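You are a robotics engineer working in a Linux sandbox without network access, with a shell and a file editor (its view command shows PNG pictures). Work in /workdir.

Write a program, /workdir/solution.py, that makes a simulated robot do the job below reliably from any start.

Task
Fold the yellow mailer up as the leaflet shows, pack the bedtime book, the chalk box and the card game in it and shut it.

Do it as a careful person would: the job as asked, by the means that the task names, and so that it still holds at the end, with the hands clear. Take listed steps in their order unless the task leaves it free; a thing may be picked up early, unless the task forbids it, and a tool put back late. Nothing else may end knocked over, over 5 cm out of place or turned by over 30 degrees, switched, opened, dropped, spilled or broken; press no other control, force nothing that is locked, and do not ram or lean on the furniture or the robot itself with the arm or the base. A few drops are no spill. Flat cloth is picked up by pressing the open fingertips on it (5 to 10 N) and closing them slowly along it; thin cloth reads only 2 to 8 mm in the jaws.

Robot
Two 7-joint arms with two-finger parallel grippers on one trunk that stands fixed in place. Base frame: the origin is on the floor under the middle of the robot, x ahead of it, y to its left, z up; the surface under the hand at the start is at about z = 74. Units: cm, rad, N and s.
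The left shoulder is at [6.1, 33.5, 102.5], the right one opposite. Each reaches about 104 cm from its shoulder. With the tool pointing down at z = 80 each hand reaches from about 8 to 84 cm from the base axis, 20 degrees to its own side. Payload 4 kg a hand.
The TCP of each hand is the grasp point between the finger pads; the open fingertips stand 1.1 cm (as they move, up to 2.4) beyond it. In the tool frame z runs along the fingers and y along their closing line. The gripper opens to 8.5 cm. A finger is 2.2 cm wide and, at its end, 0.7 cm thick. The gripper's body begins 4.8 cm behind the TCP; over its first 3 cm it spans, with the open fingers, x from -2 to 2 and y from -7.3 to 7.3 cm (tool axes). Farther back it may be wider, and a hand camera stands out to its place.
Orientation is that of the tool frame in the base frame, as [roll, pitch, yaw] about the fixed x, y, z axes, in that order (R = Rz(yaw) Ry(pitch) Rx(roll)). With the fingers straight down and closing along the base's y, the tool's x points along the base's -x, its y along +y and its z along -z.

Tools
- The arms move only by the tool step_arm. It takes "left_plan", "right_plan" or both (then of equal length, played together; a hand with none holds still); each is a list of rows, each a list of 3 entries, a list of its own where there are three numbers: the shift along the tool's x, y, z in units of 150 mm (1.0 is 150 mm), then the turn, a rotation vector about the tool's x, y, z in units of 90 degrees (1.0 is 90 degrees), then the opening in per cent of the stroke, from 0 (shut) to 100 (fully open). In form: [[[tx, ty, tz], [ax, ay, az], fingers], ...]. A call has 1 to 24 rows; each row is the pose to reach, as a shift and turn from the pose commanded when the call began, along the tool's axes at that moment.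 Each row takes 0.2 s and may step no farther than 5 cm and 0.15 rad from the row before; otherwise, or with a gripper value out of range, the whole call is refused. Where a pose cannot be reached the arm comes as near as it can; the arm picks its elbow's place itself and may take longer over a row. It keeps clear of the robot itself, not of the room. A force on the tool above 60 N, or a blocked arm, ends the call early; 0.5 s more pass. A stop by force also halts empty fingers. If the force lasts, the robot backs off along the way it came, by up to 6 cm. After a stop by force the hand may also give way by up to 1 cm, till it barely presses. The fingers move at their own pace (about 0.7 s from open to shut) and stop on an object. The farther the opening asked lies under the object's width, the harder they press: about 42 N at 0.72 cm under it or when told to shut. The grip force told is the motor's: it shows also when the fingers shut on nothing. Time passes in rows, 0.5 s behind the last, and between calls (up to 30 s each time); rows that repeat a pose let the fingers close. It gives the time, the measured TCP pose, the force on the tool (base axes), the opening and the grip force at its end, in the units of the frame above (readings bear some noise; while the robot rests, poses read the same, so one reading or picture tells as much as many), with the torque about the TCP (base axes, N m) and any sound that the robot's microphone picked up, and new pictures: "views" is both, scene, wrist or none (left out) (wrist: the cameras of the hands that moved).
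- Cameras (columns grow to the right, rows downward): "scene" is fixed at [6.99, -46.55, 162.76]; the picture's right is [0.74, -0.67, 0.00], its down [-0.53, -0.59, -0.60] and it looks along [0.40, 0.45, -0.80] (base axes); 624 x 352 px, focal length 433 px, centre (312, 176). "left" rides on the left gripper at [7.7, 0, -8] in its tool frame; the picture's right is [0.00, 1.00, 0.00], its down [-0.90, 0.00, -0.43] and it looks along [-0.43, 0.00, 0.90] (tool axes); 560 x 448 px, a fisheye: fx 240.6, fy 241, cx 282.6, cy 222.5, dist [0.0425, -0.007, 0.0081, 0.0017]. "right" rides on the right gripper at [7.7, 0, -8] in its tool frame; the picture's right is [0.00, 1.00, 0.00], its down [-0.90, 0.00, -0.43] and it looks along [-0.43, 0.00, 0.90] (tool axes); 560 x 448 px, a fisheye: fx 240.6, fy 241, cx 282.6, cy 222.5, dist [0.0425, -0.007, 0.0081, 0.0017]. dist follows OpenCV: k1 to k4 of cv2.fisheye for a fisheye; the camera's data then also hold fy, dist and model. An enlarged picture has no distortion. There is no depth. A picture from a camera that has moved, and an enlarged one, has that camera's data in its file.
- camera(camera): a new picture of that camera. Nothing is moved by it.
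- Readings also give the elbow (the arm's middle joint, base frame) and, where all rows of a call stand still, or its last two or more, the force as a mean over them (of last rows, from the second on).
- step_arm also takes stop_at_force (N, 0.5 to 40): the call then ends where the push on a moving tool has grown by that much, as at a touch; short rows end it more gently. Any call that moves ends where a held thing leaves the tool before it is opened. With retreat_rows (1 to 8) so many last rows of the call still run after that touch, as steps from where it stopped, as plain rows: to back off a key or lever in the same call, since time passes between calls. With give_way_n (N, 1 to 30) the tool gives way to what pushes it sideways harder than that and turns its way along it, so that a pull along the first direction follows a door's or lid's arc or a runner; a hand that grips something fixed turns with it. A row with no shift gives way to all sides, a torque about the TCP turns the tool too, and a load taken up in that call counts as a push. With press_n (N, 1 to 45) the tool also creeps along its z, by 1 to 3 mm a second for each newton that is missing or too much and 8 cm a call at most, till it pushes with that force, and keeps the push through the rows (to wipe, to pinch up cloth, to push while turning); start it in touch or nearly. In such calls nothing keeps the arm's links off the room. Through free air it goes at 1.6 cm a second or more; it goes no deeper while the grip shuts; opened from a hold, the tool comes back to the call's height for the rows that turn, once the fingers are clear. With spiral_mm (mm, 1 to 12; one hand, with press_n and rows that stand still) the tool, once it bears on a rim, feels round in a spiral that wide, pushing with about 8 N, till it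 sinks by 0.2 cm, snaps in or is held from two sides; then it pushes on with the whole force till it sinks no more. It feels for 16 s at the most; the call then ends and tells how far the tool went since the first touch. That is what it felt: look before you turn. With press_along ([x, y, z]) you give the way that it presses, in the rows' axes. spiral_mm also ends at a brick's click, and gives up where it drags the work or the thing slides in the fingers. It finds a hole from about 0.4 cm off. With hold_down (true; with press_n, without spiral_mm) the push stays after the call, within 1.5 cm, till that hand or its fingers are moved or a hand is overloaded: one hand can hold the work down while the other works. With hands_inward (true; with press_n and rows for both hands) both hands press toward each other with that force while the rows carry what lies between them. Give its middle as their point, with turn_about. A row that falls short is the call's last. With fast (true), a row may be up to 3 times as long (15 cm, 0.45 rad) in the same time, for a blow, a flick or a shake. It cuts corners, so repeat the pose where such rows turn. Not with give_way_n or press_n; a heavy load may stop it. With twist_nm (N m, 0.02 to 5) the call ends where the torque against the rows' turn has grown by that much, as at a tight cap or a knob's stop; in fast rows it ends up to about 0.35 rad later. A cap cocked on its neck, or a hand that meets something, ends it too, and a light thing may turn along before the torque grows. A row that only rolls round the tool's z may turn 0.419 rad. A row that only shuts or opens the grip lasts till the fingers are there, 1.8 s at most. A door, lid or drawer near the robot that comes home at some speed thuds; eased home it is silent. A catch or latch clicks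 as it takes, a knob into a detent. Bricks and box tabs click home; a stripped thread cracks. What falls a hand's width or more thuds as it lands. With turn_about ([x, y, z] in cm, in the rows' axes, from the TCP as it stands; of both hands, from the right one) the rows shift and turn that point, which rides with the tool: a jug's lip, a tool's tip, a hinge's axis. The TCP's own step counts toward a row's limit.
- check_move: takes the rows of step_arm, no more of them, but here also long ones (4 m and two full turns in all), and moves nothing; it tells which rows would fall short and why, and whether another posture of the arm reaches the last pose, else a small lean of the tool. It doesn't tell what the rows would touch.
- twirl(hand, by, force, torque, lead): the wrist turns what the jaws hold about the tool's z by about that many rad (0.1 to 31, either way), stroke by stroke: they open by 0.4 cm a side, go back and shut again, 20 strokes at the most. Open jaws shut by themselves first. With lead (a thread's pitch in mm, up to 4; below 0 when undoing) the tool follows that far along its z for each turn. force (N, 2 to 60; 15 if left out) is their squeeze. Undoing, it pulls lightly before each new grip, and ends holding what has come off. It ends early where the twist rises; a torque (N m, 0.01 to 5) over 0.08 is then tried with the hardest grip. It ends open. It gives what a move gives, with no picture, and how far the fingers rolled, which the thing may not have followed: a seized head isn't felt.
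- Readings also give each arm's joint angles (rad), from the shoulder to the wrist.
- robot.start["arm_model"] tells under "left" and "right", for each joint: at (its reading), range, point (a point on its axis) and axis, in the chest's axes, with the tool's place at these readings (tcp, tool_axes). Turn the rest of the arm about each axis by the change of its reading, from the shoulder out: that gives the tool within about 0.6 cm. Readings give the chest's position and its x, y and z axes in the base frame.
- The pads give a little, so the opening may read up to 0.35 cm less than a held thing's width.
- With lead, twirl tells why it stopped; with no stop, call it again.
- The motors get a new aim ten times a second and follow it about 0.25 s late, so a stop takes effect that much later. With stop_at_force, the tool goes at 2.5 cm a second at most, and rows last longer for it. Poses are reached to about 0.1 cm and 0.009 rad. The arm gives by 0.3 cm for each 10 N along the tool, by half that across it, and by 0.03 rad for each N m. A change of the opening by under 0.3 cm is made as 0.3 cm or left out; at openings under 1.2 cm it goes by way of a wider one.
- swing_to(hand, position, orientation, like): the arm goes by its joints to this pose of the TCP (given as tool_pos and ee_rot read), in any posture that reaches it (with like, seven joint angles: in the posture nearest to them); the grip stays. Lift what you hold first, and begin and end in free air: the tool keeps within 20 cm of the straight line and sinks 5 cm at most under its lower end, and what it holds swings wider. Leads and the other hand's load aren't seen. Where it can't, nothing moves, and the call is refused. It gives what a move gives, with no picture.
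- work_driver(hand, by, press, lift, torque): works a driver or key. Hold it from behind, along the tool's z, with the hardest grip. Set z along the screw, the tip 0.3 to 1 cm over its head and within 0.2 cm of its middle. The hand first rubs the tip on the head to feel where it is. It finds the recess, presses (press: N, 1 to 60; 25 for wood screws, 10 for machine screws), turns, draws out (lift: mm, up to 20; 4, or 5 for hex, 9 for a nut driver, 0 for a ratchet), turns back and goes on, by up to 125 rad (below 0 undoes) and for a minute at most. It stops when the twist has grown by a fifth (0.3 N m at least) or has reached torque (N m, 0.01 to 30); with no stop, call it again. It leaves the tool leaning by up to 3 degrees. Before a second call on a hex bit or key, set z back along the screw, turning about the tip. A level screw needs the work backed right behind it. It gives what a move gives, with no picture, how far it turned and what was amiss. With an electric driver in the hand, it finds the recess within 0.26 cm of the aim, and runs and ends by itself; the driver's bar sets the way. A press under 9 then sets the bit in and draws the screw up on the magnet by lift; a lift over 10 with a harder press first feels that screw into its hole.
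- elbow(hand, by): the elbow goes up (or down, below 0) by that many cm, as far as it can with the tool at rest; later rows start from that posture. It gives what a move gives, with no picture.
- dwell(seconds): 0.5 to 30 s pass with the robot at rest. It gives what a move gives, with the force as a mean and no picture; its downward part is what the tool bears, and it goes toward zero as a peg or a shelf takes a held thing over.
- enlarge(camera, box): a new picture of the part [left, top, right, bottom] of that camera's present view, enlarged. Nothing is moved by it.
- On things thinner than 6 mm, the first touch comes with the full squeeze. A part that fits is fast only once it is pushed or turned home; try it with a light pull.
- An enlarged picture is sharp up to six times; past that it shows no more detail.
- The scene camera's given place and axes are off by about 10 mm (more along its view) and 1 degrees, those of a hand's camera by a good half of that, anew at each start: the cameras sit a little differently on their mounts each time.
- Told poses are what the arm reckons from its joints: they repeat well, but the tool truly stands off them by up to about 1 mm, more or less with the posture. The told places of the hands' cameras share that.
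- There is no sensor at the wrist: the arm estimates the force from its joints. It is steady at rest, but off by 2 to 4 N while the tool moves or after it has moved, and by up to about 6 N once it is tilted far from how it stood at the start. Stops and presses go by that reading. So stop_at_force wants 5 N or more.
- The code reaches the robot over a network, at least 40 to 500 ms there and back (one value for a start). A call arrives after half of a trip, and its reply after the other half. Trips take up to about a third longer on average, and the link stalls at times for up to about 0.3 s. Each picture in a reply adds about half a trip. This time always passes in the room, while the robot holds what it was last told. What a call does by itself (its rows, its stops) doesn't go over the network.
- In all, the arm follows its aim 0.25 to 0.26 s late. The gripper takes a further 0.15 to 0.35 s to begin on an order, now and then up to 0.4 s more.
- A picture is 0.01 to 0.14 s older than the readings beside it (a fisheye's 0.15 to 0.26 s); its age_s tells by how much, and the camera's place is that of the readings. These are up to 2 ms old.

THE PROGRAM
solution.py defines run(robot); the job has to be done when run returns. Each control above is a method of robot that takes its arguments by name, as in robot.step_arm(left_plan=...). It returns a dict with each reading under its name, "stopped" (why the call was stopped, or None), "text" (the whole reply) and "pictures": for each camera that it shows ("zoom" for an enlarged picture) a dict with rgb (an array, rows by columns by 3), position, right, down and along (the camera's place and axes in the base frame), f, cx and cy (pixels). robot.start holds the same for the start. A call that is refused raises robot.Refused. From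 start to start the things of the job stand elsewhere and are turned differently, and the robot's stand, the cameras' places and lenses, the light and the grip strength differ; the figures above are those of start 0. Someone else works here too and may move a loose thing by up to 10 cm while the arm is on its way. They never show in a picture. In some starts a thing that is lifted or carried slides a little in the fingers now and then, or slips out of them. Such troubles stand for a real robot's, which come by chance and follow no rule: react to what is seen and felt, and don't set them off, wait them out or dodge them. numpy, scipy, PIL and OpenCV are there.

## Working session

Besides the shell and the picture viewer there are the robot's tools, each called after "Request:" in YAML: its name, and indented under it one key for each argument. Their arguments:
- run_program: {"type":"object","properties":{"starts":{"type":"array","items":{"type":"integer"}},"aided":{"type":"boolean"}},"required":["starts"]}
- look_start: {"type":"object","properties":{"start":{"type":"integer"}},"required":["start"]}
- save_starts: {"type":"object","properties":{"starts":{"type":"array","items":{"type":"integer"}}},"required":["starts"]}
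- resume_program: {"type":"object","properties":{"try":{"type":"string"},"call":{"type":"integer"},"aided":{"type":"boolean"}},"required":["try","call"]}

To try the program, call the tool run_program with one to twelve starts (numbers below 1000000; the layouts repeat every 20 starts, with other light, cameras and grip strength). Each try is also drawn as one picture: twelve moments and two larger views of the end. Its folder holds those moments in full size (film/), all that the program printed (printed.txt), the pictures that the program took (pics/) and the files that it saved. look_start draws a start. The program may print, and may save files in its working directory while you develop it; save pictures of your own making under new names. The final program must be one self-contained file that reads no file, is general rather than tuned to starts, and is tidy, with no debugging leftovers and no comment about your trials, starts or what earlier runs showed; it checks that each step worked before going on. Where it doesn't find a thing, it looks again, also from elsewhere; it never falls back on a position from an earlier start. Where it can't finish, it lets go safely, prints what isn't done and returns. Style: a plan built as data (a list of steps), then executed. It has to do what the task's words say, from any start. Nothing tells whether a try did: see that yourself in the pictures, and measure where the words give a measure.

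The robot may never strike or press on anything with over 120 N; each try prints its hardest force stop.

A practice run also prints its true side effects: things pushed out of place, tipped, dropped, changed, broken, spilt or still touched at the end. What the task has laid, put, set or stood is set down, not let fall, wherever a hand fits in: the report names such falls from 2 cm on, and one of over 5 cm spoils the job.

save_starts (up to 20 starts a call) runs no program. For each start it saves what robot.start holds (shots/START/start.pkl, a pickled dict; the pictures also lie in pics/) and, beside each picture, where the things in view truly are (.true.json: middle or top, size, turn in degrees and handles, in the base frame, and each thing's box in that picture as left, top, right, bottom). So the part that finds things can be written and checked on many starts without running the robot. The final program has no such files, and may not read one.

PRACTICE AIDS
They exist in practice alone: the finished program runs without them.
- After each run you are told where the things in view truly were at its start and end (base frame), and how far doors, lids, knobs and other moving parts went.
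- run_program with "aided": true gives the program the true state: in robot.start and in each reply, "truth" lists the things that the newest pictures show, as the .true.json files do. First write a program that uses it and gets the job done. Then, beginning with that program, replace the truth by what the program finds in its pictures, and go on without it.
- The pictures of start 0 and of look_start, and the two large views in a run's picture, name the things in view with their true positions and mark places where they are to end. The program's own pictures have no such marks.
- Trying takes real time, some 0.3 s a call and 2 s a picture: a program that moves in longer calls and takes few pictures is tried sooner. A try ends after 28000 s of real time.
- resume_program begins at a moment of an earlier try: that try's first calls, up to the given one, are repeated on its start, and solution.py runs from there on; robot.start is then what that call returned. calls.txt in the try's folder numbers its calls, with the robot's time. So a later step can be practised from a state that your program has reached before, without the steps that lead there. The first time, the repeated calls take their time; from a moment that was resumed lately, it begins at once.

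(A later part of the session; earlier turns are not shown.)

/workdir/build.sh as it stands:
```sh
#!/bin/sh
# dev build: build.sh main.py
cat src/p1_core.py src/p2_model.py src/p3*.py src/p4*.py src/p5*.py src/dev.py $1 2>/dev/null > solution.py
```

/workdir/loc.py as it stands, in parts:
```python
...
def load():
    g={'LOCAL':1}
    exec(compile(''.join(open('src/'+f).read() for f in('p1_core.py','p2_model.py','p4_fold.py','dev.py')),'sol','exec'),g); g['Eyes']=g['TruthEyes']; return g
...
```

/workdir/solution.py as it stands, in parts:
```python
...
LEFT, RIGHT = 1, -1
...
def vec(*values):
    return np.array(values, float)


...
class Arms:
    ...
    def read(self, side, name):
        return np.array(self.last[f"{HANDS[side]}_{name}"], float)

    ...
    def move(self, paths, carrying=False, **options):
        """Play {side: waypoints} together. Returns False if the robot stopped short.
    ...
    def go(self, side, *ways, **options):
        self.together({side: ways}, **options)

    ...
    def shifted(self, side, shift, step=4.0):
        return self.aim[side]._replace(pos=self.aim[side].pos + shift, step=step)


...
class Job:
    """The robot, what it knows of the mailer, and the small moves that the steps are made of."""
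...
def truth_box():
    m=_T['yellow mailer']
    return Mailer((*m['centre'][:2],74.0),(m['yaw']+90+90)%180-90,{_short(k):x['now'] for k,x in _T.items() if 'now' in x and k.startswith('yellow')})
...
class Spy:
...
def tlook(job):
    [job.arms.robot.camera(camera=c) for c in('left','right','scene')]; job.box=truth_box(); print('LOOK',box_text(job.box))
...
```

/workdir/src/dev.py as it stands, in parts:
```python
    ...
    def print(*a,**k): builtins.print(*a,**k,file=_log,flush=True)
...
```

```bash
cd /workdir && cat mock.py
```

```text
"""local physics mock (dev only)"""
import numpy as np, mujoco, pickle, copy
from scipy.spatial.transform import Rotation as Rot
from PIL import Image
import cv2
exec(open('src/p1_core.py').read()+open('src/p2_model.py').read())
LONG={'front':'front wall','back':'back wall','lid':'lid','tuck':'tuck flap'}
for h in('left','right'):
    for a,b in {'front ear':'front ear','back ear':'back ear','wing':'lid wing','outer':'outer wall','top':'wall top','inner':'inner wall'}.items(): LONG[h+' '+a]=h+' '+b
S=lambda v:' '.join('%.6f'%x for x in np.ravel(v))
AM=pickle.load(open('shots/0/start.pkl','rb'))['arm_model']
def fk(h,q):
    m=AM[h]; R=np.eye(3); t=np.zeros(3); ax=[]; pt=[]
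    for a,p,q0,qq in zip(m['axis'],m['point'],m['at'],q):
        a=np.array(a); p=np.array(p); ax.append(R@a); pt.append(R@p+t+[0,0,102.5])
        F=cv2.Rodrigues(a/np.linalg.norm(a)*(qq-q0))[0]; t=t+R@(p-F@p); R=R@F
    return R@m['tcp']+t+[0,0,102.5],R@np.array(m['tool_axes']).T,np.array(ax),np.array(pt)
def ik(h,q,p,R):
    lo,hi=np.array(AM[h]['range']).T
    for it in range(25):
        P,Q,ax,pt=fk(h,q); e=np.r_[p-P,30*Rot.from_matrix(R@Q.T).as_rotvec()]
        if np.linalg.norm(e)<0.03 and it>1: break
        J=np.vstack([np.cross(ax,P-pt).T,30*ax.T]); w=np.ones(7)
        x=(2*q-lo-hi)/(hi-lo); g=-0.06*x**7+0.0004*np.r_[np.cross(ax,pt[3]-pt)[:3,2],0,0,0,0]
        if it>1: g=g*0
        for k in range(3):
            Jw=J*w; dq=g*w+Jw.T@np.linalg.solve(Jw@Jw.T+np.eye(6),e-Jw@g)
            bad=((q+dq<lo)|(q+dq>hi))&(w>0)
            if not bad.any(): break
            w[bad]=0
        q=np.clip(q+dq*min(1,0.3/np.abs(dq).max()),lo,hi)
    return q,np.linalg.norm(e)
class Mock:
    class Refused(Exception): pass
    def __init__(s,c=(43,26),yaw=0,k=0.95,set_=0.565,mu=1.0,mut=0.4,muc=0.35,err=(0,0,0),useik=True,items=False):
        s.err=err; s.set=set_; s.useik=useik; meshes=[]; s.len={}
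        def mesh(name,pts): meshes.append('<mesh name="%s" vertex="%s"/>'%(name,S(np.array(pts)/100)))
        def body(n):
            p=PANELS[n]; h=np.array(p.hinge,float); o=np.array(p.outline,float)-h
            ph=np.array(PANELS[p.parent].hinge,float) if p.parent else None
            out=np.array(p.out,float); ax=np.array([out[1],-out[0]])
            if p.parent:
                root=abs(o@out)<1e-6; L=np.ptp(o[root]@ax); o[root]+=out*0.16
            for m,q in PANELS.items():
                if q.parent==n:
                    oo=np.array(q.out,float); on=abs((o+h-q.hinge)@oo)<1e-6; o[on]-=oo*0.16
            if len(o)==4 and 'inner' not in n: g='type="box" pos="%s" size="%s"'%(S(np.r_[o.mean(0),0]/100),S(np.r_[np.ptp(o,axis=0)/2,0.145]/100))
            else: mesh(n,[(*x,z) for x in o for z in(-.145,.145)]); g='type="mesh" mesh="%s"'%n
            x='<body name="%s" pos="%s" %s>'%(n,S((np.r_[h-ph,0] if p.parent else np.r_[c,74.15])/100),'' if p.parent else 'euler="0 0 %f"'%np.radians(yaw))
            if p.parent:
                kk=k*L/100
                x+='<joint name="%s" axis="%s" stiffness="%f" frictionloss="%f" damping="%f" armature="%g" range="-0.6 3.1" solreffriction="0.004 1" solimpfriction="0.999 0.999 0.001"/>'%(n,S(np.r_[ax,0]),kk,kk*np.radians(10),kk*0.03,kk*4e-4)
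            else: x+='<freejoint name="base"/>'
            x+='<geom name="%s" %s density="200" friction="%f" contype="1" conaffinity="7"/>'%(n,g,muc)
            return x+''.join(body(m) for m,q in PANELS.items() if q.parent==n)+'</body>'
        def box(n,x,y,z,ct,fr=0.5):
            b=np.array([x,y,z],float); return '<geom name="%s" type="box" pos="%s" size="%s" friction="%f" mass="0.02" contype="%d" conaffinity="%d"/>'%(n,S(b.mean(1)/100),S(abs(b[:,1]-b[:,0])/200),fr,ct,7-ct)
        def grip(h,ct):
            x='<body name="%s" gravcomp="1"><inertial pos="0 0 0" mass="1" diaginertia=".01 .01 .01"/>'%h
            for i in range(3): x+='<joint name="%s%d" type="slide" axis="%s" stiffness="%d" damping="70"/>'%(h,i,S(np.eye(3)[i]),(1600,1600,2400)[i])
            x+='<joint name="%sb" type="ball" stiffness="33" damping="1"/>'%h
            x+=box(h+' palm',(-3.75,3.75),(-4.25,4.25),(-13.8,-6.3),ct)+box(h+' cam',(5.5,10.5),(-2.3,2.3),(-11.5,-6.8),ct)+box(h+' plug',(-5.5,0),(-2,2),(-13.5,-9.5),ct)+box(h+' vis',(0,7.5),(-4.5,4.5),(-18,-14.5),ct)
            x+='<geom name="%s wrist" type="capsule" fromto="0 0 -0.18 0 0 -0.31" size="0.047" mass="0.01" contype="%d" conaffinity="%d"/>'%(h,ct,7-ct)
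            for sg,f in((1,'a'),(-1,'b')):
                n=h+f
                x+=box(n+' link',(-2,2),(-.5,.5),(-2.4,2.4),ct)
                mesh(n,[(a*w,sg*y,z) for a in(-1,1) for w,y,z in((1.1,.3,-3.75),(1.1,1.3,-3.75),(1.4,.3,-5.3),(1.4,2.6,-5.3))])
                x+='<body name="%s" gravcomp="1"><joint name="%sy" type="slide" axis="0 %d 0" damping="150" armature="1"/><joint name="%sz" type="slide" axis="0 0 1" stiffness="50000" damping="300" armature="1"/>'%(n,n,sg,n)
                x+=box(n+' pad',(-1.1,1.1),(0,sg*.75),(-3.75,0),ct,mu)+box(n+' step',(-.8,.8),(sg*.7,sg*1.3),(-3.75,-.5),ct,mu)
                x+='<geom name="%s fol" type="mesh" mesh="%s" mass="0.01" friction="0.8" contype="%d" conaffinity="%d"/></body>'%(n,n,ct,7-ct)
            return x+'</body>'
        B=body('base')+grip('left',2)+grip('right',4)
        if items: B+='<body pos="%s"><freejoint/><geom name="stack" type="box" size=".046 .028 .024" mass="0.15" contype="1" conaffinity="7"/></body>'%S(np.r_[c[0]+.4,c[1],76.75]/100)
        xml='''<mujoco><compiler angle="radian"/><option timestep="0.001" integrator="implicitfast" cone="elliptic" impratio="10"><flag midphase="disable"/></option>
        <default><geom solref="0.003 1" solimp="0.99 0.999 0.0005"/></default><asset>%s</asset><worldbody><geom name="table" type="plane" size="2 2 .1" pos="0 0 .74" friction="%f" contype="1" conaffinity="7"/>%s</worldbody>
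        <equality><joint joint1="leftay" joint2="leftby" solref="0.003 1"/><joint joint1="rightay" joint2="rightby" solref="0.003 1"/></equality>
        <actuator>%s</actuator></mujoco>'''%(''.join(meshes),mut,B,''.join('<position joint="%s" kp="20000" forcerange="-42 42"/>'%j for j in('leftay','leftby','rightay','rightby')))
        s.m=mujoco.MjModel.from_xml_string(xml); s.d=mujoco.MjData(s.m)
        s.names=[n for n in PANELS if n!='base']; s.qa=np.array([s.m.joint(n).qposadr[0] for n in s.names]); s.lock=set(); s.m.joint('front').range[1]=s.m.joint('back').range[1]=2.53
        R0=np.diag([-1.,1,-1]); s.cmd={'left':[np.array([53.2,11.15,97.5]),R0,100],'right':[np.array([52.35,-34.5,98.5]),R0,100]}
        s.g={h:8.5 for h in s.cmd}; s.q={h:np.array(AM[h]['at']) for h in s.cmd}; s.gq={h:[8.5]*25 for h in s.cmd}
        s.ids={h:dict(t=s.m.joint(h+'0').qposadr[0],y=[s.m.joint(h+f+'y').qposadr[0] for f in'ab'],l=[s.m.geom(h+f+' link').id for f in'ab']) for h in s.cmd}
        for h in s.cmd:
            for l in s.ids[h]['l']: s.m.geom_sameframe[l]=0
            s.d.qpos[s.ids[h]['y']]=0.0425; s.aim(h,*s.cmd[h]); t=s.ids[h]['t']; s.d.qpos[t:t+7]=s.m.qpos_spring[t:t+7]
        s.frames=[]; s.touch={}; s.warn={}; s.peak={'left':0,'right':0}
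        for i in range(20): s.tick()
        s.start=s.reply()
    def preset(s,ang,refs={}):
        for n,a in ang.items():
            i=s.m.joint(n).qposadr[0]; s.d.qpos[i]=np.radians(a); s.m.qpos_spring[i]=np.radians(refs.get(n,max(0,a-10)))
        for i in range(30): s.tick()
        s.start=s.reply()
    def aim(s,h,p,R,g,quat=None):
        I=s.ids[h]; t=I['t']; s.m.qpos_spring[t:t+3]=p/100; s.m.qpos_spring[t+3:t+7]=np.roll(Rot.from_matrix(R).as_quat(),1) if quat is None else quat
        s.gq[h].append(g*.085); gg=s.gq[h].pop(0); s.g[h]+=min(.12,max(-.12,gg-s.g[h])); i=0 if h=='left' else 2; s.d.ctrl[i:i+2]=s.g[h]/200
        gap=max(0,s.d.qpos[I['y'][0]]*200); e=tip_reach(gap)
        if abs(gap-I.get('gap',-1))>0.01:
          I['gap']=gap
          for sg,y,l in zip((1,-1),I['y'],I['l']):
            s.m.qpos_spring[y+1]=e/100; a=np.array([gap/2+2.1,e-5.1]); b=np.array([5.5+gap*.12,-6.6-gap*.22]); mid=(a+b)/2; an=np.arctan2(b[0]-a[0],a[1]-b[1])*sg
            s.m.geom_pos[l]=[0,sg*mid[0]/100,mid[1]/100]; s.m.geom_quat[l]=[np.cos(an/2),np.sin(an/2),0,0]
    def ang(s): return dict(zip(s.names,np.degrees(s.d.qpos[s.qa])))
    def tick(s):
        mujoco.mj_step(s.m,s.d,10); q=s.d.qpos[s.qa]; r=s.m.qpos_spring[s.qa]
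        s.m.qpos_spring[s.qa]=np.minimum(np.maximum(r,s.set*q-.314),q+.716)
    def note(s):
        f=np.zeros(6)
        for i,c in enumerate(s.d.contact):
            a,b=sorted([s.m.geom(g).name for g in c.geom],key=lambda n:n in PANELS or n=='table')
            if 'table' in(a,b) and (a in PANELS or b in PANELS): continue
            mujoco.mj_contactForce(s.m,s.d,i,f)
            if f[0]>0.1: s.touch[a,b]=max(s.touch.get((a,b),0),f[0])
        A=s.ang()
        for h in s.cmd:
            s.peak[h]=max(s.peak[h],np.linalg.norm(s.force(h)))
            if h not in s.lock and A[h+' top']+A[h+' inner']>160:
                M=Mailer((0,0,0),0,A); R,t=M.frames()[h+' inner']; sg=1 if h=='left' else -1
                if abs((R@[0,sg*24.92,0]+t)[1]*sg-9.1)<0.3:
                    s.lock.add(h); s.sound='click'
                    for n in('outer','top','inner'): j=s.m.joint(h+' '+n); j.range[:]=np.radians([88.5,91.5])
        s.frames.append((s.d.qpos.copy(),s.m.geom_pos.copy(),s.m.geom_quat.copy()))
    def force(s,h):
        v=s.m.joint(h+'0').dofadr[0]; return s.d.qfrc_constraint[v:v+3].copy()
    def reply(s,text='',stopped=None):
        r=dict(clock=s.d.time,text=text,stopped=stopped,pictures={})
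        for h in s.cmd:
            b=s.d.body(h); r[h+'_tool_pos']=b.xpos*100; r[h+'_ee_rot']=Rot.from_matrix(b.xmat.reshape(3,3)).as_euler('xyz'); r[h+'_force']=s.force(h).round(1).tolist()
            r[h+'_finger_gap']=round(s.d.qpos[s.ids[h]['y']].sum()*100,2); r[h+'_joint angles']=s.q[h].round(2).tolist(); r[h+'_elbow']=fk(h,s.q[h])[3][3].round(1).tolist()
        b=s.d.body('base'); R=b.xmat.reshape(3,3)
        r['truth']=[dict(name='yellow mailer',centre=(b.xpos*100+[s.err[0],s.err[1],0]).round(1).tolist(),yaw=round(np.degrees(np.arctan2(R[1,0],R[0,0]))-90+s.err[2],1),tilt=round(np.degrees(np.arccos(min(1,R[2,2])))))]+[dict(name='yellow mailer '+LONG[n],now=round(a)) for n,a in s.ang().items()]
        return r
    def camera(s,camera): return s.reply()
    def step_arm(s,left_plan=None,right_plan=None,views=None,stop_at_force=None,**kw):
        P={h:p for h,p in(('left',left_plan),('right',right_plan)) if p}; c0=copy.deepcopy(s.cmd); n=len(list(P.values())[0]); s.sound=''; stopped=None
        f0={h:s.force(h) for h in P}
        for i in range(n+2):
            prev=copy.deepcopy(s.cmd); T=20
            for h,p in P.items():
                if i<n and not stopped:
                    t,a,g=p[i]; s.cmd[h]=[c0[h][0]+c0[h][1]@t*15,c0[h][1]@Rot.from_rotvec(np.array(a)*np.pi/2).as_matrix(),g]
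                    if s.useik:
                        s.q[h],e=ik(h,s.q[h],*s.cmd[h][:2]); lo,hi=np.array(AM[h]['range']).T; mg=np.minimum(s.q[h]-lo,hi-s.q[h]); mg[3]=min(mg[3],(s.q[h][3]-.3)/2)
                        if e>0.3: s.warn[h+' UNREACHED']=round(max(e,s.warn.get(h+' UNREACHED',0)),1)
                        for j in np.where(mg<0.12)[0]: s.warn['%s j%d'%(h,j+1)]=round(s.q[h][j],2)
                    if g!=prev[h][2] and np.allclose(s.cmd[h][0],prev[h][0],atol=1e-3): T=int(35+abs(g-prev[h][2])*.7)
            qs={h:[np.roll(Rot.from_matrix(x[h][1]).as_quat(),1) for x in(prev,s.cmd)] for h in s.cmd}
            for k in range(1,T+1):
                for h in s.cmd:
                    a,b=qs[h]; q=a*(1-k/T)+b*np.sign(a@b)*k/T
                    s.aim(h,prev[h][0]+(s.cmd[h][0]-prev[h][0])*k/T,None,s.cmd[h][2],q/np.linalg.norm(q))
                s.tick()
            s.note()
            if stop_at_force and any(np.linalg.norm(s.force(h)-f0[h])>stop_at_force for h in P): stopped='force'
            if any(np.linalg.norm(s.force(h))>60 for h in P): stopped='force 60'
        return s.reply('sound: '+s.sound if s.sound else '',stopped)
    def render(s,fr,az=200,el=30,dist=70,at=None,size=(320,250),fov=36):
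        d=mujoco.MjData(s.m); keep=s.m.geom_pos.copy(),s.m.geom_quat.copy(); d.qpos[:],s.m.geom_pos[:],s.m.geom_quat[:]=fr; mujoco.mj_kinematics(s.m,d)
        W,H=size; at=d.body('base').xpos*100+(at if at is not None else [0,0,7]); v=vec(cos(az)*cos(el),sin(az)*cos(el),sin(el)); eye=at+v*dist
        r=unit(np.cross(-v,UP)); dn=np.cross(-v,r); f=H/2/np.tan(np.radians(fov/2)); C=np.array([r,dn,-v])
        im=np.full((H,W,3),205,np.uint8); zb=np.zeros((H,W)); X,Y=np.meshgrid((np.arange(W)-W/2)/f,(np.arange(H)-H/2)/f); idb=np.zeros((H,W),int)
        from scipy.spatial import ConvexHull
        for g in range(1,s.m.ngeom):
            t=s.m.geom_type[g]; z=s.m.geom_size[g]
            if t==7: k=s.m.geom_dataid[g]; V=s.m.mesh_vert[s.m.mesh_vertadr[k]:][:s.m.mesh_vertnum[k]]
            elif t==6: V=np.array([[a,b,c] for a in(-1,1) for b in(-1,1) for c in(-1,1)])*z
            else: V=np.array([[z[0]*cos(a),z[0]*sin(a),c*(z[1]+z[0]*.8)] for a in range(0,360,45) for c in(-1,1)])
            V=((V@d.geom_xmat[g].reshape(3,3).T+d.geom_xpos[g])*100-eye)@C.T
            if V[:,2].min()<3: continue
            hull=ConvexHull(V); n=s.m.geom(g).name; col=np.array((250,150,40) if 'ear' in n else (240,195,30) if n in PANELS else (90,160,90) if n[0]=='l' else (100,110,200))
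            for sx,e in zip(hull.simplices,hull.equations):
                if e[3]<=0: continue
                px=V[sx,:2]/V[sx,2:]*f+[W/2,H/2]; x0,y0=np.clip(px.min(0).astype(int),0,[W,H]); x1,y1=np.clip(px.max(0).astype(int)+2,0,[W,H])
                if x1<=x0 or y1<=y0: continue
                mk=np.zeros((y1-y0,x1-x0),np.uint8); cv2.fillConvexPoly(mk,((px-[x0,y0])*16).astype(np.int32),1,8,4); sl=np.s_[y0:y1,x0:x1]
                iz=np.minimum(-(e[0]*X[sl]+e[1]*Y[sl]+e[2])/e[3],1/V[sx,2].min()); w=(mk>0)&(iz>zb[sl]); zb[sl][w]=iz[w]; im[sl][w]=col*(.55+.45*abs(e[:3]@unit((.4,.6,.7)))); idb[sl][w]=g
        im[1:,1:][(idb[1:,1:]!=idb[:-1,1:])|(idb[1:,1:]!=idb[1:,:-1])]//=3
        s.m.geom_pos[:],s.m.geom_quat[:]=keep
        return im
    def film(s,name,i0=0,i1=None,n=12,cols=4,**kw):
        idx=np.linspace(i0,(i1 or len(s.frames))-1,n).astype(int); ims=[]
        for i in idx:
            im=s.render(s.frames[i],**kw); cv2.putText(im,str(i),(3,14),0,.5,(0,0,0)); ims.append(im)
        Image.fromarray(np.vstack([np.hstack(ims[i:i+cols]) for i in range(0,n,cols)])).save(name)
    def report(s):
        t=' '.join('%s/%s=%.0f'%(a.replace('left','L').replace('right','R'),b.replace('left','L').replace('right','R'),f) for (a,b),f in s.touch.items()); w=s.warn
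        s.touch={}; s.warn={}; return '#%d %s %s'%(len(s.frames),t,w or '')
```

View /workdir/start0/pics/000_scene.png

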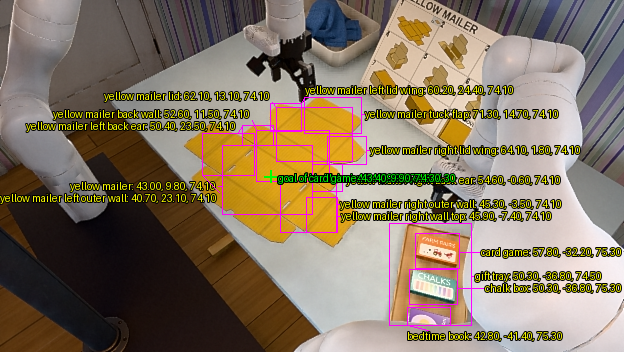

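```bash
cd /workdir && ls pics runs/002_start1 runs/002_start1/pics runs/013_start9 && python3 -c "
import json
t=json.load(open('shots/9/pics/000_scene.true.json'))
print(json.dumps(t)[:5000])
"; nproc; free -g
```

```text
pics:
all0.png
all1.png
m.png
rect.png

runs/002_start1:
calls.txt
film
film.png
pics
printed.txt
solution.py
z_blank.png
z_hand.png
z_l1.png
z_l2.png
z_l3.png
z_l4.png
z_l5.png
z_leaf.png
z_w0.png

runs/002_start1/pics:
000_left.json
000_left.png
000_right.json
000_right.png
000_scene.json
000_scene.png
001_zoom.json
001_zoom.png
002_zoom.json
002_zoom.png
003_zoom.json
003_zoom.png
004_zoom.json
004_zoom.png
005_zoom.json
005_zoom.png
006_zoom.json
006_zoom.png
007_zoom.json
007_zoom.png
008_zoom.json
008_zoom.png
009_zoom.json
009_zoom.png

runs/013_start9:
calls.txt
film
film.png
log.txt
pics
printed.txt
solution.py
{"time_s": 0.0, "things": [{"name": "yellow mailer", "centre": [47.4, 17.8, 74.1], "size": [19.6, 12.3, 0.3], "yaw": -91.0, "tilt": 0, "foot_top_z": [74.0, 74.3], "box": [278, 192, 367, 267]}, {"name": "bedtime book", "centre": [53.2, -14.7, 75.3], "size": [5.6, 8.0, 1.6], "yaw": -48.0, "tilt": 0, "foot_top_z": [74.5, 76.1], "box": [337, 136, 370, 154]}, {"name": "yellow mailer inside", "top": [47.8, 17.8, 74.3], "size": [15.2, 9.6], "yaw": -91.0}, {"name": "chalk box", "centre": [59.1, -21.3, 75.3], "size": [9.2, 4.8, 1.6], "yaw": -138.0, "tilt": 0, "foot_top_z": [74.5, 76.1], "box": [326, 122, 360, 138]}, {"name": "card game", "centre": [65.0, -27.8, 75.3], "size": [8.8, 5.6, 1.6], "yaw": -138.0, "tilt": 0, "foot_top_z": [74.5, 76.1], "box": [317, 109, 349, 125]}, {"name": "yellow mailer left outer wall", "centre": [47.5, 31.3, 74.1], "moves": "turns", "axis": [1.0, -0.01, 0.0], "pivot": [47.5, 27.7, 74.1], "now": 0.0, "shut_open":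 [90.0, 0.0], "box": [257, 245, 332, 295]}, {"name": "yellow mailer back wall", "centre": [57.2, 17.7, 74.1], "moves": "turns", "axis": [-0.01, -1.0, 0.0], "pivot": [53.5, 17.8, 74.1], "now": -0.0, "shut_open": [90.0, 0.0], "box": [249, 184, 318, 245]}, {"name": "yellow mailer left back ear", "centre": [57.2, 30.0, 74.1], "handles": [[56.8, 32.2, 74.1]], "moves": "turns", "axis": [1.0, -0.01, 0.0], "pivot": [57.4, 27.2, 74.1], "now": 0.0, "shut_open": [90.0, 0.0], "box": [240, 233, 277, 263]}, {"name": "yellow mailer left wall top", "centre": [47.6, 35.3, 74.1], "moves": "turns", "axis": [1.0, -0.01, 0.0], "pivot": [47.5, 35.0, 74.1], "now": 0.0, "shut_open": [90.0, 0.0], "box": [258, 271, 314, 296]}, {"name": "yellow mailer front wall", "centre": [37.6, 17.9, 74.1], "moves": "turns", "axis": [0.01, 1.0, 0.0], "pivot": [41.2, 17.9, 74.1], "now": 0.0, "shut_open": [90.0, 0.0], "box": [333, 208, 396, 279]}, {"name": "yellow mailer left front ear", "centre": [37.8, 30.2, 74.1], "handles": [[38.2, 32.4, 74.1]], "moves": "turns", "axis": [1.0, -0.01, 0.0], "pivot": [37.6, 27.4, 74.1], "now": -0.0, "shut_open": [90.0, 0.0], "box": [323, 266, 367, 299]}, {"name": "yellow mailer left inner wall", "centre": [47.6, 39.2, 74.1], "handles": [[47.6, 42.1, 74.1]], "moves": "turns", "axis": [1.0, -0.01, 0.0], "pivot": [47.6, 35.6, 74.1], "now": 0.0, "shut_open": [90.0, 0.0], "box": [237, 273, 313, 328]}, {"name": "yellow mailer lid", "centre": [66.8, 17.6, 74.1], "moves": "turns", "axis": [-0.01, -1.0, 0.0], "pivot": [60.8, 17.7, 74.1], "now": -0.0, "shut_open": [90.0, 0.0], "box": [206, 173, 290, 231]}, {"name": "yellow mailer left lid wing", "centre": [66.9, 29.1, 74.1], "handles": [[68.2, 31.9, 74.1]], "moves": "turns", "axis": [1.0, -0.01, 0.0], "pivot": [66.7, 26.3, 74.1], "now":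 0.0, "shut_open": [90.0, 0.0], "box": [198, 215, 250, 242]}, {"name": "yellow mailer right inner wall", "centre": [47.2, -3.6, 74.1], "handles": [[47.2, -6.4, 74.1]], "moves": "turns", "axis": [-1.0, 0.01, 0.0], "pivot": [47.2, 0.0, 74.1], "now": 0.0, "shut_open": [90.0, 0.0], "box": [333, 162, 384, 188]}, {"name": "yellow mailer right outer wall", "centre": [47.3, 4.3, 74.1], "moves": "turns", "axis": [-1.0, 0.01, 0.0], "pivot": [47.3, 8.0, 74.1], "now": 0.0, "shut_open": [90.0, 0.0], "box": [319, 176, 377, 207]}]}
2
               total        used        free      shared  buff/cache   available
Mem:               3           0           3           0           0           3
Swap:              0           0           0
```

View /workdir/runs/002_start1/z_leaf.png

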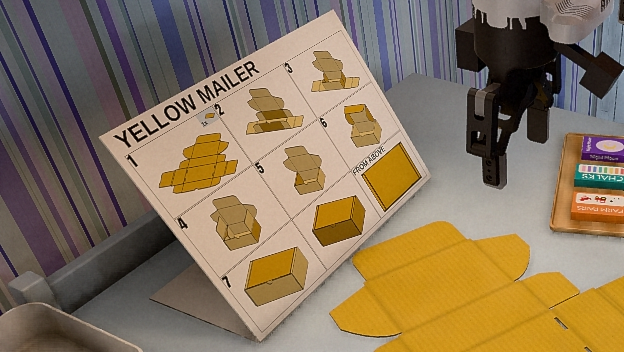

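```bash
cd /workdir && python3 -c "
import json,glob
seen={}
for f in glob.glob('shots/*/pics/*.true.json'):
    for x in json.load(open(f))['things']:
        seen.setdefault(x['name'],x)
for k,x in seen.items(): print(k,{a:b for a,b in x.items() if a not in('name','box')})
"; cat runs/013_start9/log.txt | cut -c1-220 | tail -40; cat runs/013_start9/printed.txt
```

```text
yellow mailer {'centre': [44.0, 18.5, 74.1], 'size': [19.6, 12.3, 0.3], 'yaw': -79.0, 'tilt': 0, 'foot_top_z': [74.0, 74.3]}
bedtime book {'centre': [42.8, -20.6, 75.3], 'size': [5.6, 8.0, 1.6], 'yaw': 27.0, 'tilt': 0, 'foot_top_z': [74.5, 76.1]}
yellow mailer inside {'top': [44.4, 18.6, 74.3], 'size': [15.2, 9.6], 'yaw': -79.0}
chalk box {'centre': [50.6, -16.6, 75.3], 'size': [9.2, 4.8, 1.6], 'yaw': -63.0, 'tilt': 0, 'foot_top_z': [74.5, 76.1]}
card game {'centre': [58.5, -12.6, 75.3], 'size': [8.8, 5.6, 1.6], 'yaw': -63.0, 'tilt': 0, 'foot_top_z': [74.5, 76.1]}
gift tray {'centre': [50.6, -16.6, 74.5], 'size': [15.0, 29.0, 1.0], 'yaw': -63.0, 'tilt': 0, 'foot_top_z': [74.0, 75.0]}
yellow mailer back wall {'centre': [53.7, 20.4, 74.1], 'moves': 'turns', 'axis': [0.19, -0.98, 0.0], 'pivot': [50.1, 19.7, 74.1], 'now': -0.0, 'shut_open': [90.0, 0.0]}
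yellow mailer left back ear {'centre': [51.2, 32.4, 74.1], 'handles': [[50.4, 34.4, 74.1]], 'moves': 'turns', 'axis': [0.98, 0.19, 0.0], 'pivot': [52.0, 29.7, 74.1], 'now': 0.0, 'shut_open': [90.0, 0.0]}
yellow mailer left outer wall {'centre': [41.5, 31.8, 74.1], 'moves': 'turns', 'axis': [0.98, 0.19, 0.0], 'pivot': [42.2, 28.2, 74.1], 'now': 0.0, 'shut_open': [90.0, 0.0]}
yellow mailer left wall top {'centre': [40.8, 35.7, 74.1], 'moves': 'turns', 'axis': [0.98, 0.19, 0.0], 'pivot': [40.8, 35.3, 74.1], 'now': 0.0, 'shut_open': [90.0, 0.0]}
yellow mailer right inner wall {'centre': [48.0, -2.5, 74.1], 'handles': [[48.6, -5.3, 74.1]], 'moves': 'turns', 'axis': [-0.98, -0.19, 0.0], 'pivot': [47.4, 1.0, 74.1], 'now': 0.0, 'shut_open': [90.0, 0.0]}
yellow mailer lid {'centre': [63.1, 22.2, 74.1], 'moves': 'turns', 'axis': [0.19, -0.98, 0.0], 'pivot': [57.2, 21.0, 74.1], 'now': 0.0, 'shut_open': [90.0, 0.0]}
yellow mailer left lid wing {'centre': [61.0, 33.4, 74.1], 'handles': [[61.6, 36.4, 74.1]], 'moves': 'turns', 'axis': [0.98, 0.19, 0.0], 'pivot': [61.3, 30.7, 74.1], 'now': 0.0, 'shut_open': [90.0, 0.0]}
yellow mailer front wall {'centre': [34.4, 16.7, 74.1], 'moves': 'turns', 'axis': [-0.19, 0.98, 0.0], 'pivot': [38.0, 17.4, 74.1], 'now': 0.0, 'shut_open': [90.0, 0.0]}
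yellow mailer left front ear {'centre': [32.2, 28.7, 74.1], 'handles': [[32.2, 31.0, 74.1]], 'moves': 'turns', 'axis': [0.98, 0.19, 0.0], 'pivot': [32.6, 26.0, 74.1], 'now': -0.0, 'shut_open': [90.0, 0.0]}
yellow mailer left inner wall {'centre': [40.0, 39.5, 74.1], 'handles': [[39.5, 42.3, 74.1]], 'moves': 'turns', 'axis': [0.98, 0.19, 0.0], 'pivot': [40.7, 36.0, 74.1], 'now': 0.0, 'shut_open': [90.0, 0.0]}
yellow mailer right wall top {'centre': [44.3, -2.7, 74.1], 'moves': 'turns', 'axis': [-0.92, 0.38, 0.0], 'pivot': [44.4, -2.3, 74.1], 'now': 0.0, 'shut_open': [90.0, 0.0]}
yellow mailer right front ear {'centre': [37.3, 5.9, 74.1], 'handles': [[36.9, 3.7, 74.1]], 'moves': 'turns', 'axis': [-0.92, 0.38, 0.0], 'pivot': [38.2, 8.5, 74.1], 'now': -0.0, 'shut_open': [90.0, 0.0]}
yellow mailer right outer wall {'centre': [45.8, 1.0, 74.1], 'moves': 'turns', 'axis': [-0.92, 0.38, 0.0], 'pivot': [47.2, 4.4, 74.1], 'now': 0.0, 'shut_open': [90.0, 0.0]}
yellow mailer right back ear {'centre': [55.2, -1.5, 74.1], 'handles': [[54.0, -3.4, 74.1]], 'moves': 'turns', 'axis': [-0.92, 0.38, 0.0], 'pivot': [56.4, 0.9, 74.1], 'now': 0.0, 'shut_open': [90.0, 0.0]}
yellow mailer right lid wing {'centre': [64.5, -4.5, 74.1], 'handles': [[64.6, -7.6, 74.1]], 'moves': 'turns', 'axis': [-0.92, 0.38, 0.0], 'pivot': [65.4, -1.9, 74.1], 'now': 0.0, 'shut_open': [90.0, 0.0]}
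yellow mailer tuck flap {'centre': [71.3, 14.7, 74.1], 'handles': [[73.7, 15.1, 74.1]], 'moves': 'turns', 'axis': [0.17, -0.99, 0.0], 'pivot': [68.0, 14.1, 74.1], 'now': -0.0, 'shut_open': [90.0, 0.0]}
[2] square:9 t8 L[ 3 -1 16] g8.7 (46.3 25.0 0.1 0 t0)   
[3] square:10 t10 L[ 0  1 -1] g8.5 (46.2 25.3 0.1 0 t0)   
[4] run:4 t13 L[-1  2 -3] g3.5 R[ 2 -1 -1] g3.5 (46.2 25.3 0.1 0 t0)   
LOOK (46.2 25.3 0.0) 
[8] raise_wall:3 t18 L[-5  4 24] g3.6 (46.2 25.3 0.1 0 t0)   
[9] lift_edge:7 t23 R[ 1 -9  4] g3.6 (46.2 25.3 0.1 0 t0)   
[10] lift_edge:9 t26 R[ 1  0 -1] g3.5 (46.2 25.3 0.1 0 t0) rbe=31  
[11] raise_wall:12 t28 R[ 1 -2 -3] g3.5 (46.2 25.3 0.1 0 t0) rbe=39  
[12] raise_wall:13 t30 R[ 1 -5 -2] g0.3 (46.2 25.3 0.1 0 t0) rbe=55  
[13] raise_wall:14 t31 L[-1  0 -1] g3.4 (46.2 25.4 0.1 0 t0)  ['stopped in row 4 (left hand): the held thing left the tool; the commanded pose is now the measured one'] 
[14] raise_wall:14 t35 L[-6  1 24] g8.6 (46.2 25.4 0.1 0 t0)   
[15] raise_wall:15 t40 R[-1 -2 -4] g0.3 (46.2 25.4 0.1 0 t0) rbe=3 b=82  
[16] raise_wall:15 t43 R[-1 -3  0] g0.5 (46.2 25.4 0.1 0 t0) rbe=-14 lbe=-5 b=140  
[17] raise_wall:16 t45 R[-1 -4 -4] g0.3 (46.2 25.4 0.2 0 t1) rbe=3 lo=-2 lbe=0 b=83  
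[18] raise_wall:17 t47 R[ 0 -4 -3] g3.5 (46.2 25.4 0.1 0 t0) rbe=4 lo=0 b=65  
[19] raise_wall:18 t49 R[ 0 -4 -2] g3.5 (46.2 25.4 0.1 0 t0) rbe=7  
[20] raise_wall:25 t54 R[ 8 -2  9] g0.0 (46.1 25.4 0.0 -1 t0) rbe=-3 lbe=-3 b=138  
[21] raise_wall:26 t55 R[ 7 -6 30] g0.0 (46.1 25.4 0.0 -1 t0) rbe=-14 lbe=-13 b=144  
[22] raise_wall:27 t56 R[ 6 -9 33] g0.0 (46.1 25.4 0.0 -1 t0) rbe=-22 lbe=-21 b=147  
[23] raise_wall:28 t59 R[ 0 -4 -2] g0.0 (46.1 25.4 0.1 -1 t0) rbe=-4 lbe=-8 b=77  
[24] raise_wall:29 t63 L[ 1  1 -1] g3.5 R[-1 -3  0] g3.5 (46.1 25.4 0.0 -1 t0)   
LOOK (46.1 25.4 -1.0) b=148 lbe=-9 rbe=-4
[28] raise_wall:3 t68 L[-2 -1 36] g3.6 (46.1 25.4 0.1 -1 t0)   
[29] lift_edge:7 t72 R[ -1 -14   6] g3.7 (46.1 25.4 0.1 -1 t0)   
[30] lift_edge:9 t77 R[1 0 0] g3.5 (46.1 25.4 0.1 -1 t0) rfe=34  
[31] raise_wall:12 t79 R[ 0 -4 -1] g3.5 (46.1 25.4 0.1 -1 t0) rfe=41  
[32] raise_wall:13 t81 R[-2 -5  1] g0.3 (46.1 25.4 0.1 -1 t0) rfe=55  
[33] raise_wall:14 t82 L[-1  1 -2] g3.6 (46.2 25.6 0.1 -1 t0)  ['stopped in row 4 (left hand): the held thing left the tool; the commanded pose is now the measured one'] 
[34] raise_wall:14 t86 L[-5  3 25] g8.6 (46.3 25.6 0.2 -1 t1)   
[35] raise_wall:15 t91 R[ 0 -2 -1] g0.3 (46.3 25.6 0.2 -1 t0) rfe=3 f=83  
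[36] raise_wall:15 t94 R[ 2 -1  0] g0.5 (46.3 25.5 0.1 -1 t0) rfe=-14 lfe=-10 f=142  
[37] raise_wall:16 t97 R[ 2 -1 -3] g0.3 (46.2 25.5 0.3 -1 t1) rfe=3 li=1 lo=-4 lfe=-1 f=84  
[38] raise_wall:17 t98 R[ 0 -6 -3] g3.5 (46.2 25.5 0.1 -1 t0) lo=0 f=74  
[39] raise_wall:18 t100 R[ 1 -3 -2] g3.5 (46.2 25.5 0.1 -1 t0)   
[40] raise_wall:25 t105 R[-8 -6  9] g0.0 (46.7 25.6 0.0 0 t0) rfe=-4 lfe=-4 f=139 b=76  
[41] raise_wall:26 t106 R[-16 -15  35] g0.0 (46.9 25.7 0.0 0 t0) rfe=-17 lfe=-16 f=146  
[42] raise_wall:27 t107 R[-14 -14  36] g0.0 (46.9 25.7 0.0 0 t0) rfe=-26 lfe=-25 f=149  
[43] raise_wall:28 t111 R[-1 -2 -2] g0.0 (46.8 25.7 0.1 0 t0) rfe=-4 lfe=-10 f=82  
[44] raise_wall:29 t115 L[-1 -1 -2] g3.5 R[ 1 -2 -1] g3.5 (46.7 25.7 0.0 0 t0)   
LOOK (46.7 25.7 0.0) f=83 b=76 lfe=-10 lbe=-9 rfe=-4 rbe=-4
```

```bash
cd /workdir && grep -n "def raise_wall" -A34 runs/013_start9/solution.py | tail -16; sed -n 38,46p runs/013_start9/calls.txt | cut -c1-200
cat > e.py <<'E'
Eyes=TruthEyes
def run(robot):
    job=Job(Spy(robot)); job.box=truth_box(); a=job.arms; b=job.box
    print(a.aim[RIGHT].pos-b.origin, a.aim[RIGHT].rot, a.aim[LEFT].pos-b.origin, a.read(RIGHT,'force'))
    a.aim[RIGHT]=a.aim[RIGHT]._replace(gap=0)
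    for i in range(6):
        if not a.move({RIGHT:[a.shifted(RIGHT,vec(0.12,0,-0.35),0.2)]}): break
    a.go(RIGHT,a.shifted(RIGHT,vec(-1,0,4),0.7),a.shifted(RIGHT,vec(-4,0,9),1),a.shifted(RIGHT,vec(-9,0,11),1))
    tlook(job)
E
./build.sh e.py
```

```text
328-    crease = box.crease(name)
329-
330-    def pushing(angle, v, step=1.5):
331-        wrist = (end * np.interp(angle, (100, 150), (0.45, 0.2)), -1, np.interp(angle, (55, 100, 150), (0.26, 0.3, 1.2) if end > 0 else (1, 1, 1.2)))
332-        return behind(crease.moved(box.along(0, v, 0)), angle, 5.5, job.axes(wrist, (0.4 * end, 1, 1)), step)
333-
334-    arms.go(RIGHT, pushing(50, -17, 3.0), pushing(50, -7, 3.0), *[pushing(a, -7) for a in range(55, 156, 10)])
335-    arms.go(RIGHT, *[pushing(a, -7) for a in (165,172,178)])
336-    arms.go(RIGHT, *[pushing(a, -7) for a in (182,)])
337-    arms.go(RIGHT, *[pushing(a, -7) for a in range(165, 64, -10)], pushing(65, -17, 3.0))
338-    arms.together({LEFT: job.let_up(LEFT) + [job.parked(LEFT)], RIGHT: [job.parked(RIGHT)]})
339-
340-
341-# ---------------------------------------------------------------- DEV
342-import builtins
343-np.set_printoptions(precision=1,suppress=True,linewidth=200)
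38 98.5 s step_arm
39 100.0 s step_arm
40 104.6 s step_arm
41 105.8 s step_arm
42 106.6 s step_arm
43 110.9 s step_arm
44 114.7 s step_arm
45 114.8 s camera
46 114.9 s camera
```

Request:
resume_program:
  try: "013_start9"
  call: 42
  aided: true

```text
start 9: the program ran to its end; ended at 117 s after 10 calls; force stops 1, the hardest at 64 N; side effects: parcel left roll is still touched; parcel left inner is still touched; picture: runs/014_start9/film.png
truly, at the start (base frame, cm): yellow mailer middle [47.4, 17.8, 74.1], turned -91.0 degrees; bedtime book middle [53.2, -14.7, 75.3], turned -48.0 degrees; yellow mailer inside top [47.8, 17.8, 74.3], turned -91.0 degrees; chalk box middle [59.1, -21.3, 75.3], turned -138.0 degrees; card game middle [65.0, -27.8, 75.3], turned -138.0 degrees; yellow mailer left outer wall middle [47.5, 31.3, 74.1], turned to 0.0 degrees (shut 90.0, open 0.0); yellow mailer back wall middle [57.2, 17.7, 74.1], turned to -0.0 degrees (shut 90.0, open 0.0); yellow mailer left back ear middle [57.2, 30.0, 74.1], turned to 0.0 degrees (shut 90.0, open 0.0); yellow mailer left wall top middle [47.6, 35.3, 74.1], turned to 0.0 degrees (shut 90.0, open 0.0); yellow mailer front wall middle [37.6, 17.9, 74.1], turned to 0.0 degrees (shut 90.0, open 0.0); yellow mailer left front ear middle [37.8, 30.2, 74.1], turned to -0.0 degrees (shut 90.0, open 0.0); yellow mailer left inner wall middle [47.6, 39.2, 74.1], turned to 0.0 degrees (shut 90.0, open 0.0); yellow mailer lid middle [66.8, 17.6, 74.1], turned to -0.0 degrees (shut 90.0, open 0.0); yellow mailer left lid wing middle [66.9, 29.1, 74.1], turned to 0.0 degrees (shut 90.0, open 0.0); yellow mailer right inner wall middle [47.2, -3.6, 74.1], turned to 0.0 degrees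 (shut 90.0, open 0.0); yellow mailer right outer wall middle [47.3, 4.3, 74.1], turned to 0.0 degrees (shut 90.0, open 0.0)
truly, at the end (base frame, cm): yellow mailer middle [47.1, 25.7, 74.2], turned -89.0 degrees; bedtime book middle [53.2, -14.7, 75.3], turned -48.0 degrees; yellow mailer inside top [47.5, 25.7, 74.3], turned -89.0 degrees; chalk box middle [59.1, -21.3, 75.3], turned -138.0 degrees; card game middle [65.0, -27.8, 75.3], turned -138.0 degrees; yellow mailer left wall top middle [46.8, 43.2, 74.2], turned to -0.3 degrees (shut 90.0, open 0.0); yellow mailer left inner wall middle [46.7, 47.1, 74.1], turned to 0.3 degrees (shut 90.0, open 0.0); yellow mailer left outer wall middle [46.9, 39.2, 74.2], turned to 0.0 degrees (shut 90.0, open 0.0); yellow mailer left back ear middle [54.3, 38.0, 77.5], turned to -8.6 degrees (shut 90.0, open 0.0); yellow mailer left front ear middle [39.4, 37.4, 77.7], turned to -32.7 degrees (shut 90.0, open 0.0); yellow mailer right front ear middle [40.4, 13.4, 77.7], turned to -19.4 degrees (shut 90.0, open 0.0); yellow mailer front wall middle [41.1, 25.6, 77.8], turned to 92.4 degrees (shut 90.0, open 0.0); yellow mailer left lid wing middle [56.3, 37.3, 87.1], turned to 0.2 degrees (shut 90.0, open 0.0); yellow mailer back wall middle [54.2, 25.8, 77.7], turned to 75.7 degrees (shut 90.0, open 0.0); yellow mailer right outer wall middle [47.4, 12.2, 74.2], turned to 0.0 degrees (shut 90.0, open 0.0); yellow mailer right lid wing middle [56.7, 14.4, 87.1], turned to 1.1 degrees (shut 90.0, open 0.0)
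truly, parts that move: yellow mailer left outer wall turns from 90 (shut) to 0 (open) degrees: 0 at the start, -4.2 to 0.6 on the way, 0 at the end; yellow mailer back wall turns from 90 (shut) to 0 (open) degrees: -0 at the start, -0.1 to 147.5 on the way, 75.7 at the end; yellow mailer left back ear turns from 90 (shut) to 0 (open) degrees: 0 at the start, -21.7 to 0.1 on the way, -8.6 at the end; yellow mailer left wall top turns from 90 (shut) to 0 (open) degrees: 0 at the start, -0.5 to 1.4 on the way, -0.3 at the end; yellow mailer front wall turns from 90 (shut) to 0 (open) degrees: 0 at the start, -0.1 to 158.5 on the way, 92.4 at the end; yellow mailer left front ear turns from 90 (shut) to 0 (open) degrees: -0 at the start, -64.7 to 0.9 on the way, -32.7 at the end; yellow mailer left inner wall turns from 90 (shut) to 0 (open) degrees: 0 at the start, 0 to 1.8 on the way, 0.3 at the end; yellow mailer lid turns from 90 (shut) to 0 (open) degrees: -0 at the start, -0 to 0.9 on the way, 0.9 at the end
```

```bash
cd /workdir && ./lg
```

```text
/workdir/runs/014_start9/ 05:50:52
[-2.3 -8.6  5.3] [[-0.3  1.   0.1]
 [ 0.7  0.1  0.7]
 [ 0.6  0.3 -0.7]] [-0.4 18.   1.7] [-14.1 -14.2  36.5]
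[1] run:5 t108 R[-12 -15  36] g0.0 e129 (46.9 25.7 0.0 0 t0) rfe=-39 lfe=-37 f=153 lbe=-8 rbe=-4 b=75  
[2] run:5 t108 R[-14 -13  34] g0.0 e128 (46.9 25.7 0.0 0 t0) rfe=-56 lfe=-56 f=157  
[3] run:5 t110 R[-15 -14  40] g0.0 e128 (46.9 25.7 0.0 0 t0) lfe=-61  
[4] run:5 t110 R[-18 -17  46] g0.0 e128 (46.9 25.7 0.0 0 t0)   
[5] run:5 t112 R[-21 -18  50] g0.0 e128 (46.9 25.7 0.0 1 t0) lfe=-64  
[6] run:5 t112 R[-3 -5  6] g0.0 e128 (47.1 25.7 0.0 1 t0) lfe=-56 f=155 ['stops so far: 1, the hardest at 64 N', 'stopped in row 2 (right hand): the force on the tool passed its limit at 64 
[7] run:6 t117 R[ 0 -2  0] g0.0 e137 (47.1 25.7 0.1 1 t0) lfe=-32 rfe=-19 f=92 ['stops so far: 1, the hardest at 64 N'] 
LOOK (47.1 25.7 1.0) f=92 b=76 lfe=-33 lbe=-9 rfe=-19 rbe=-4
```

```bash
cd /workdir
cat > e.py <<'E'
Eyes=TruthEyes
def run(robot):
    job=Job(Spy(robot)); job.box=truth_box(); a=job.arms; b=job.box
    a.aim[RIGHT]=a.aim[RIGHT]._replace(gap=0)
    p=[a.shifted(RIGHT,vec(0.2,0,-0.3),0.7),a.shifted(RIGHT,vec(-1,0,3),0.7),a.shifted(RIGHT,vec(-4,0,7),1.5),a.shifted(RIGHT,vec(-8,0,9),1.5)]
    a.robot.dwell(seconds=12)
    a.go(RIGHT,*p[1:])
    tlook(job)
    a.robot.dwell(seconds=8)
    tlook(job)
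E
./build.sh e.py
```

```text
(no output)
```

Request:
resume_program:
  try: "013_start9"
  call: 40
  aided: true

```text
start 9: the program ran to its end; ended at 130 s after 9 calls; force stops 0; side effects: parcel left roll is still touched; parcel left inner is still touched; picture: runs/015_start9/film.png
truly, at the start (base frame, cm): yellow mailer middle [47.4, 17.8, 74.1], turned -91.0 degrees; bedtime book middle [53.2, -14.7, 75.3], turned -48.0 degrees; yellow mailer inside top [47.8, 17.8, 74.3], turned -91.0 degrees; chalk box middle [59.1, -21.3, 75.3], turned -138.0 degrees; card game middle [65.0, -27.8, 75.3], turned -138.0 degrees; yellow mailer left outer wall middle [47.5, 31.3, 74.1], turned to 0.0 degrees (shut 90.0, open 0.0); yellow mailer back wall middle [57.2, 17.7, 74.1], turned to -0.0 degrees (shut 90.0, open 0.0); yellow mailer left back ear middle [57.2, 30.0, 74.1], turned to 0.0 degrees (shut 90.0, open 0.0); yellow mailer left wall top middle [47.6, 35.3, 74.1], turned to 0.0 degrees (shut 90.0, open 0.0); yellow mailer front wall middle [37.6, 17.9, 74.1], turned to 0.0 degrees (shut 90.0, open 0.0); yellow mailer left front ear middle [37.8, 30.2, 74.1], turned to -0.0 degrees (shut 90.0, open 0.0); yellow mailer left inner wall middle [47.6, 39.2, 74.1], turned to 0.0 degrees (shut 90.0, open 0.0); yellow mailer lid middle [66.8, 17.6, 74.1], turned to -0.0 degrees (shut 90.0, open 0.0); yellow mailer left lid wing middle [66.9, 29.1, 74.1], turned to 0.0 degrees (shut 90.0, open 0.0); yellow mailer right inner wall middle [47.2, -3.6, 74.1], turned to 0.0 degrees (shut 90.0, open 0.0); yellow mailer right outer wall middle [47.3, 4.3, 74.1], turned to 0.0 degrees (shut 90.0, open 0.0)
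truly, at the end (base frame, cm): yellow mailer middle [46.7, 25.6, 74.2], turned -90.0 degrees; bedtime book middle [53.2, -14.7, 75.3], turned -48.0 degrees; yellow mailer inside top [47.1, 25.6, 74.3], turned -90.0 degrees; chalk box middle [59.1, -21.3, 75.3], turned -138.0 degrees; card game middle [65.0, -27.8, 75.3], turned -138.0 degrees; yellow mailer left wall top middle [46.7, 43.1, 74.1], turned to -0.4 degrees (shut 90.0, open 0.0); yellow mailer left inner wall middle [46.7, 47.0, 74.1], turned to 0.4 degrees (shut 90.0, open 0.0); yellow mailer left outer wall middle [46.7, 39.1, 74.2], turned to 0.0 degrees (shut 90.0, open 0.0); yellow mailer left front ear middle [40.0, 37.9, 77.6], turned to -5.2 degrees (shut 90.0, open 0.0); yellow mailer left back ear middle [54.1, 37.8, 77.5], turned to -8.6 degrees (shut 90.0, open 0.0); yellow mailer right front ear middle [40.0, 13.4, 77.6], turned to -4.5 degrees (shut 90.0, open 0.0); yellow mailer front wall middle [40.3, 25.6, 77.8], turned to 85.6 degrees (shut 90.0, open 0.0); yellow mailer left lid wing middle [56.0, 37.1, 87.1], turned to 0.2 degrees (shut 90.0, open 0.0); yellow mailer right outer wall middle [46.7, 12.1, 74.2], turned to 0.0 degrees (shut 90.0, open 0.0); yellow mailer back wall middle [53.7, 25.6, 77.7], turned to 76.1 degrees (shut 90.0, open 0.0); yellow mailer right wall top middle [46.7, 8.1, 74.2], turned to 1.0 degrees (shut 90.0, open 0.0)
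truly, parts that move: yellow mailer left outer wall turns from 90 (shut) to 0 (open) degrees: 0 at the start, -4.2 to 0.6 on the way, 0 at the end; yellow mailer back wall turns from 90 (shut) to 0 (open) degrees: -0 at the start, -0.1 to 147.5 on the way, 76.1 at the end; yellow mailer left back ear turns from 90 (shut) to 0 (open) degrees: 0 at the start, -21.7 to 0.1 on the way, -8.6 at the end; yellow mailer left wall top turns from 90 (shut) to 0 (open) degrees: 0 at the start, -0.5 to 1.4 on the way, -0.4 at the end; yellow mailer front wall turns from 90 (shut) to 0 (open) degrees: 0 at the start, -0.1 to 143.8 on the way, 85.6 at the end; yellow mailer left front ear turns from 90 (shut) to 0 (open) degrees: -0 at the start, -16.6 to 0.9 on the way, -5.2 at the end; yellow mailer left inner wall turns from 90 (shut) to 0 (open) degrees: 0 at the start, 0 to 1.8 on the way, 0.4 at the end; yellow mailer lid turns from 90 (shut) to 0 (open) degrees: -0 at the start, -0 to 0.9 on the way, 0.9 at the end
```

```bash
cd /workdir && ./lg
```

```text
/workdir/runs/015_start9/ 05:55:34
[2] run:5 t120 R[ 0 -1 -1] g0.0 e136 (46.7 25.6 0.1 0 t0) lfe=-5 lbe=-8 rfe=-4 f=85 b=76  
LOOK (46.7 25.6 0.0) f=86 b=76 lfe=-5 lbe=-9 rfe=-4 rbe=-4
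LOOK (46.7 25.6 0.0) f=86 b=76 lfe=-5 lbe=-9 rfe=-4 rbe=-4
```

```bash
cd /workdir && cat > e.py <<'E'
Eyes=TruthEyes
def run(robot):
    job=Job(Spy(robot)); job.box=truth_box(); a=job.arms; b=job.box
    a.aim[RIGHT]=a.aim[RIGHT]._replace(gap=0)
    p=[a.shifted(RIGHT,vec(0.2,0,-0.3),0.7),a.shifted(RIGHT,vec(-1,0,3),0.7),a.shifted(RIGHT,vec(-4,0,7),1.5),a.shifted(RIGHT,vec(-8,0,9),1.5)]
    a.robot.dwell(seconds=25);a.robot.dwell(seconds=25)
    a.go(RIGHT,*p[1:])
    tlook(job)
E
./build.sh e.py
```

```text
(no output)
```

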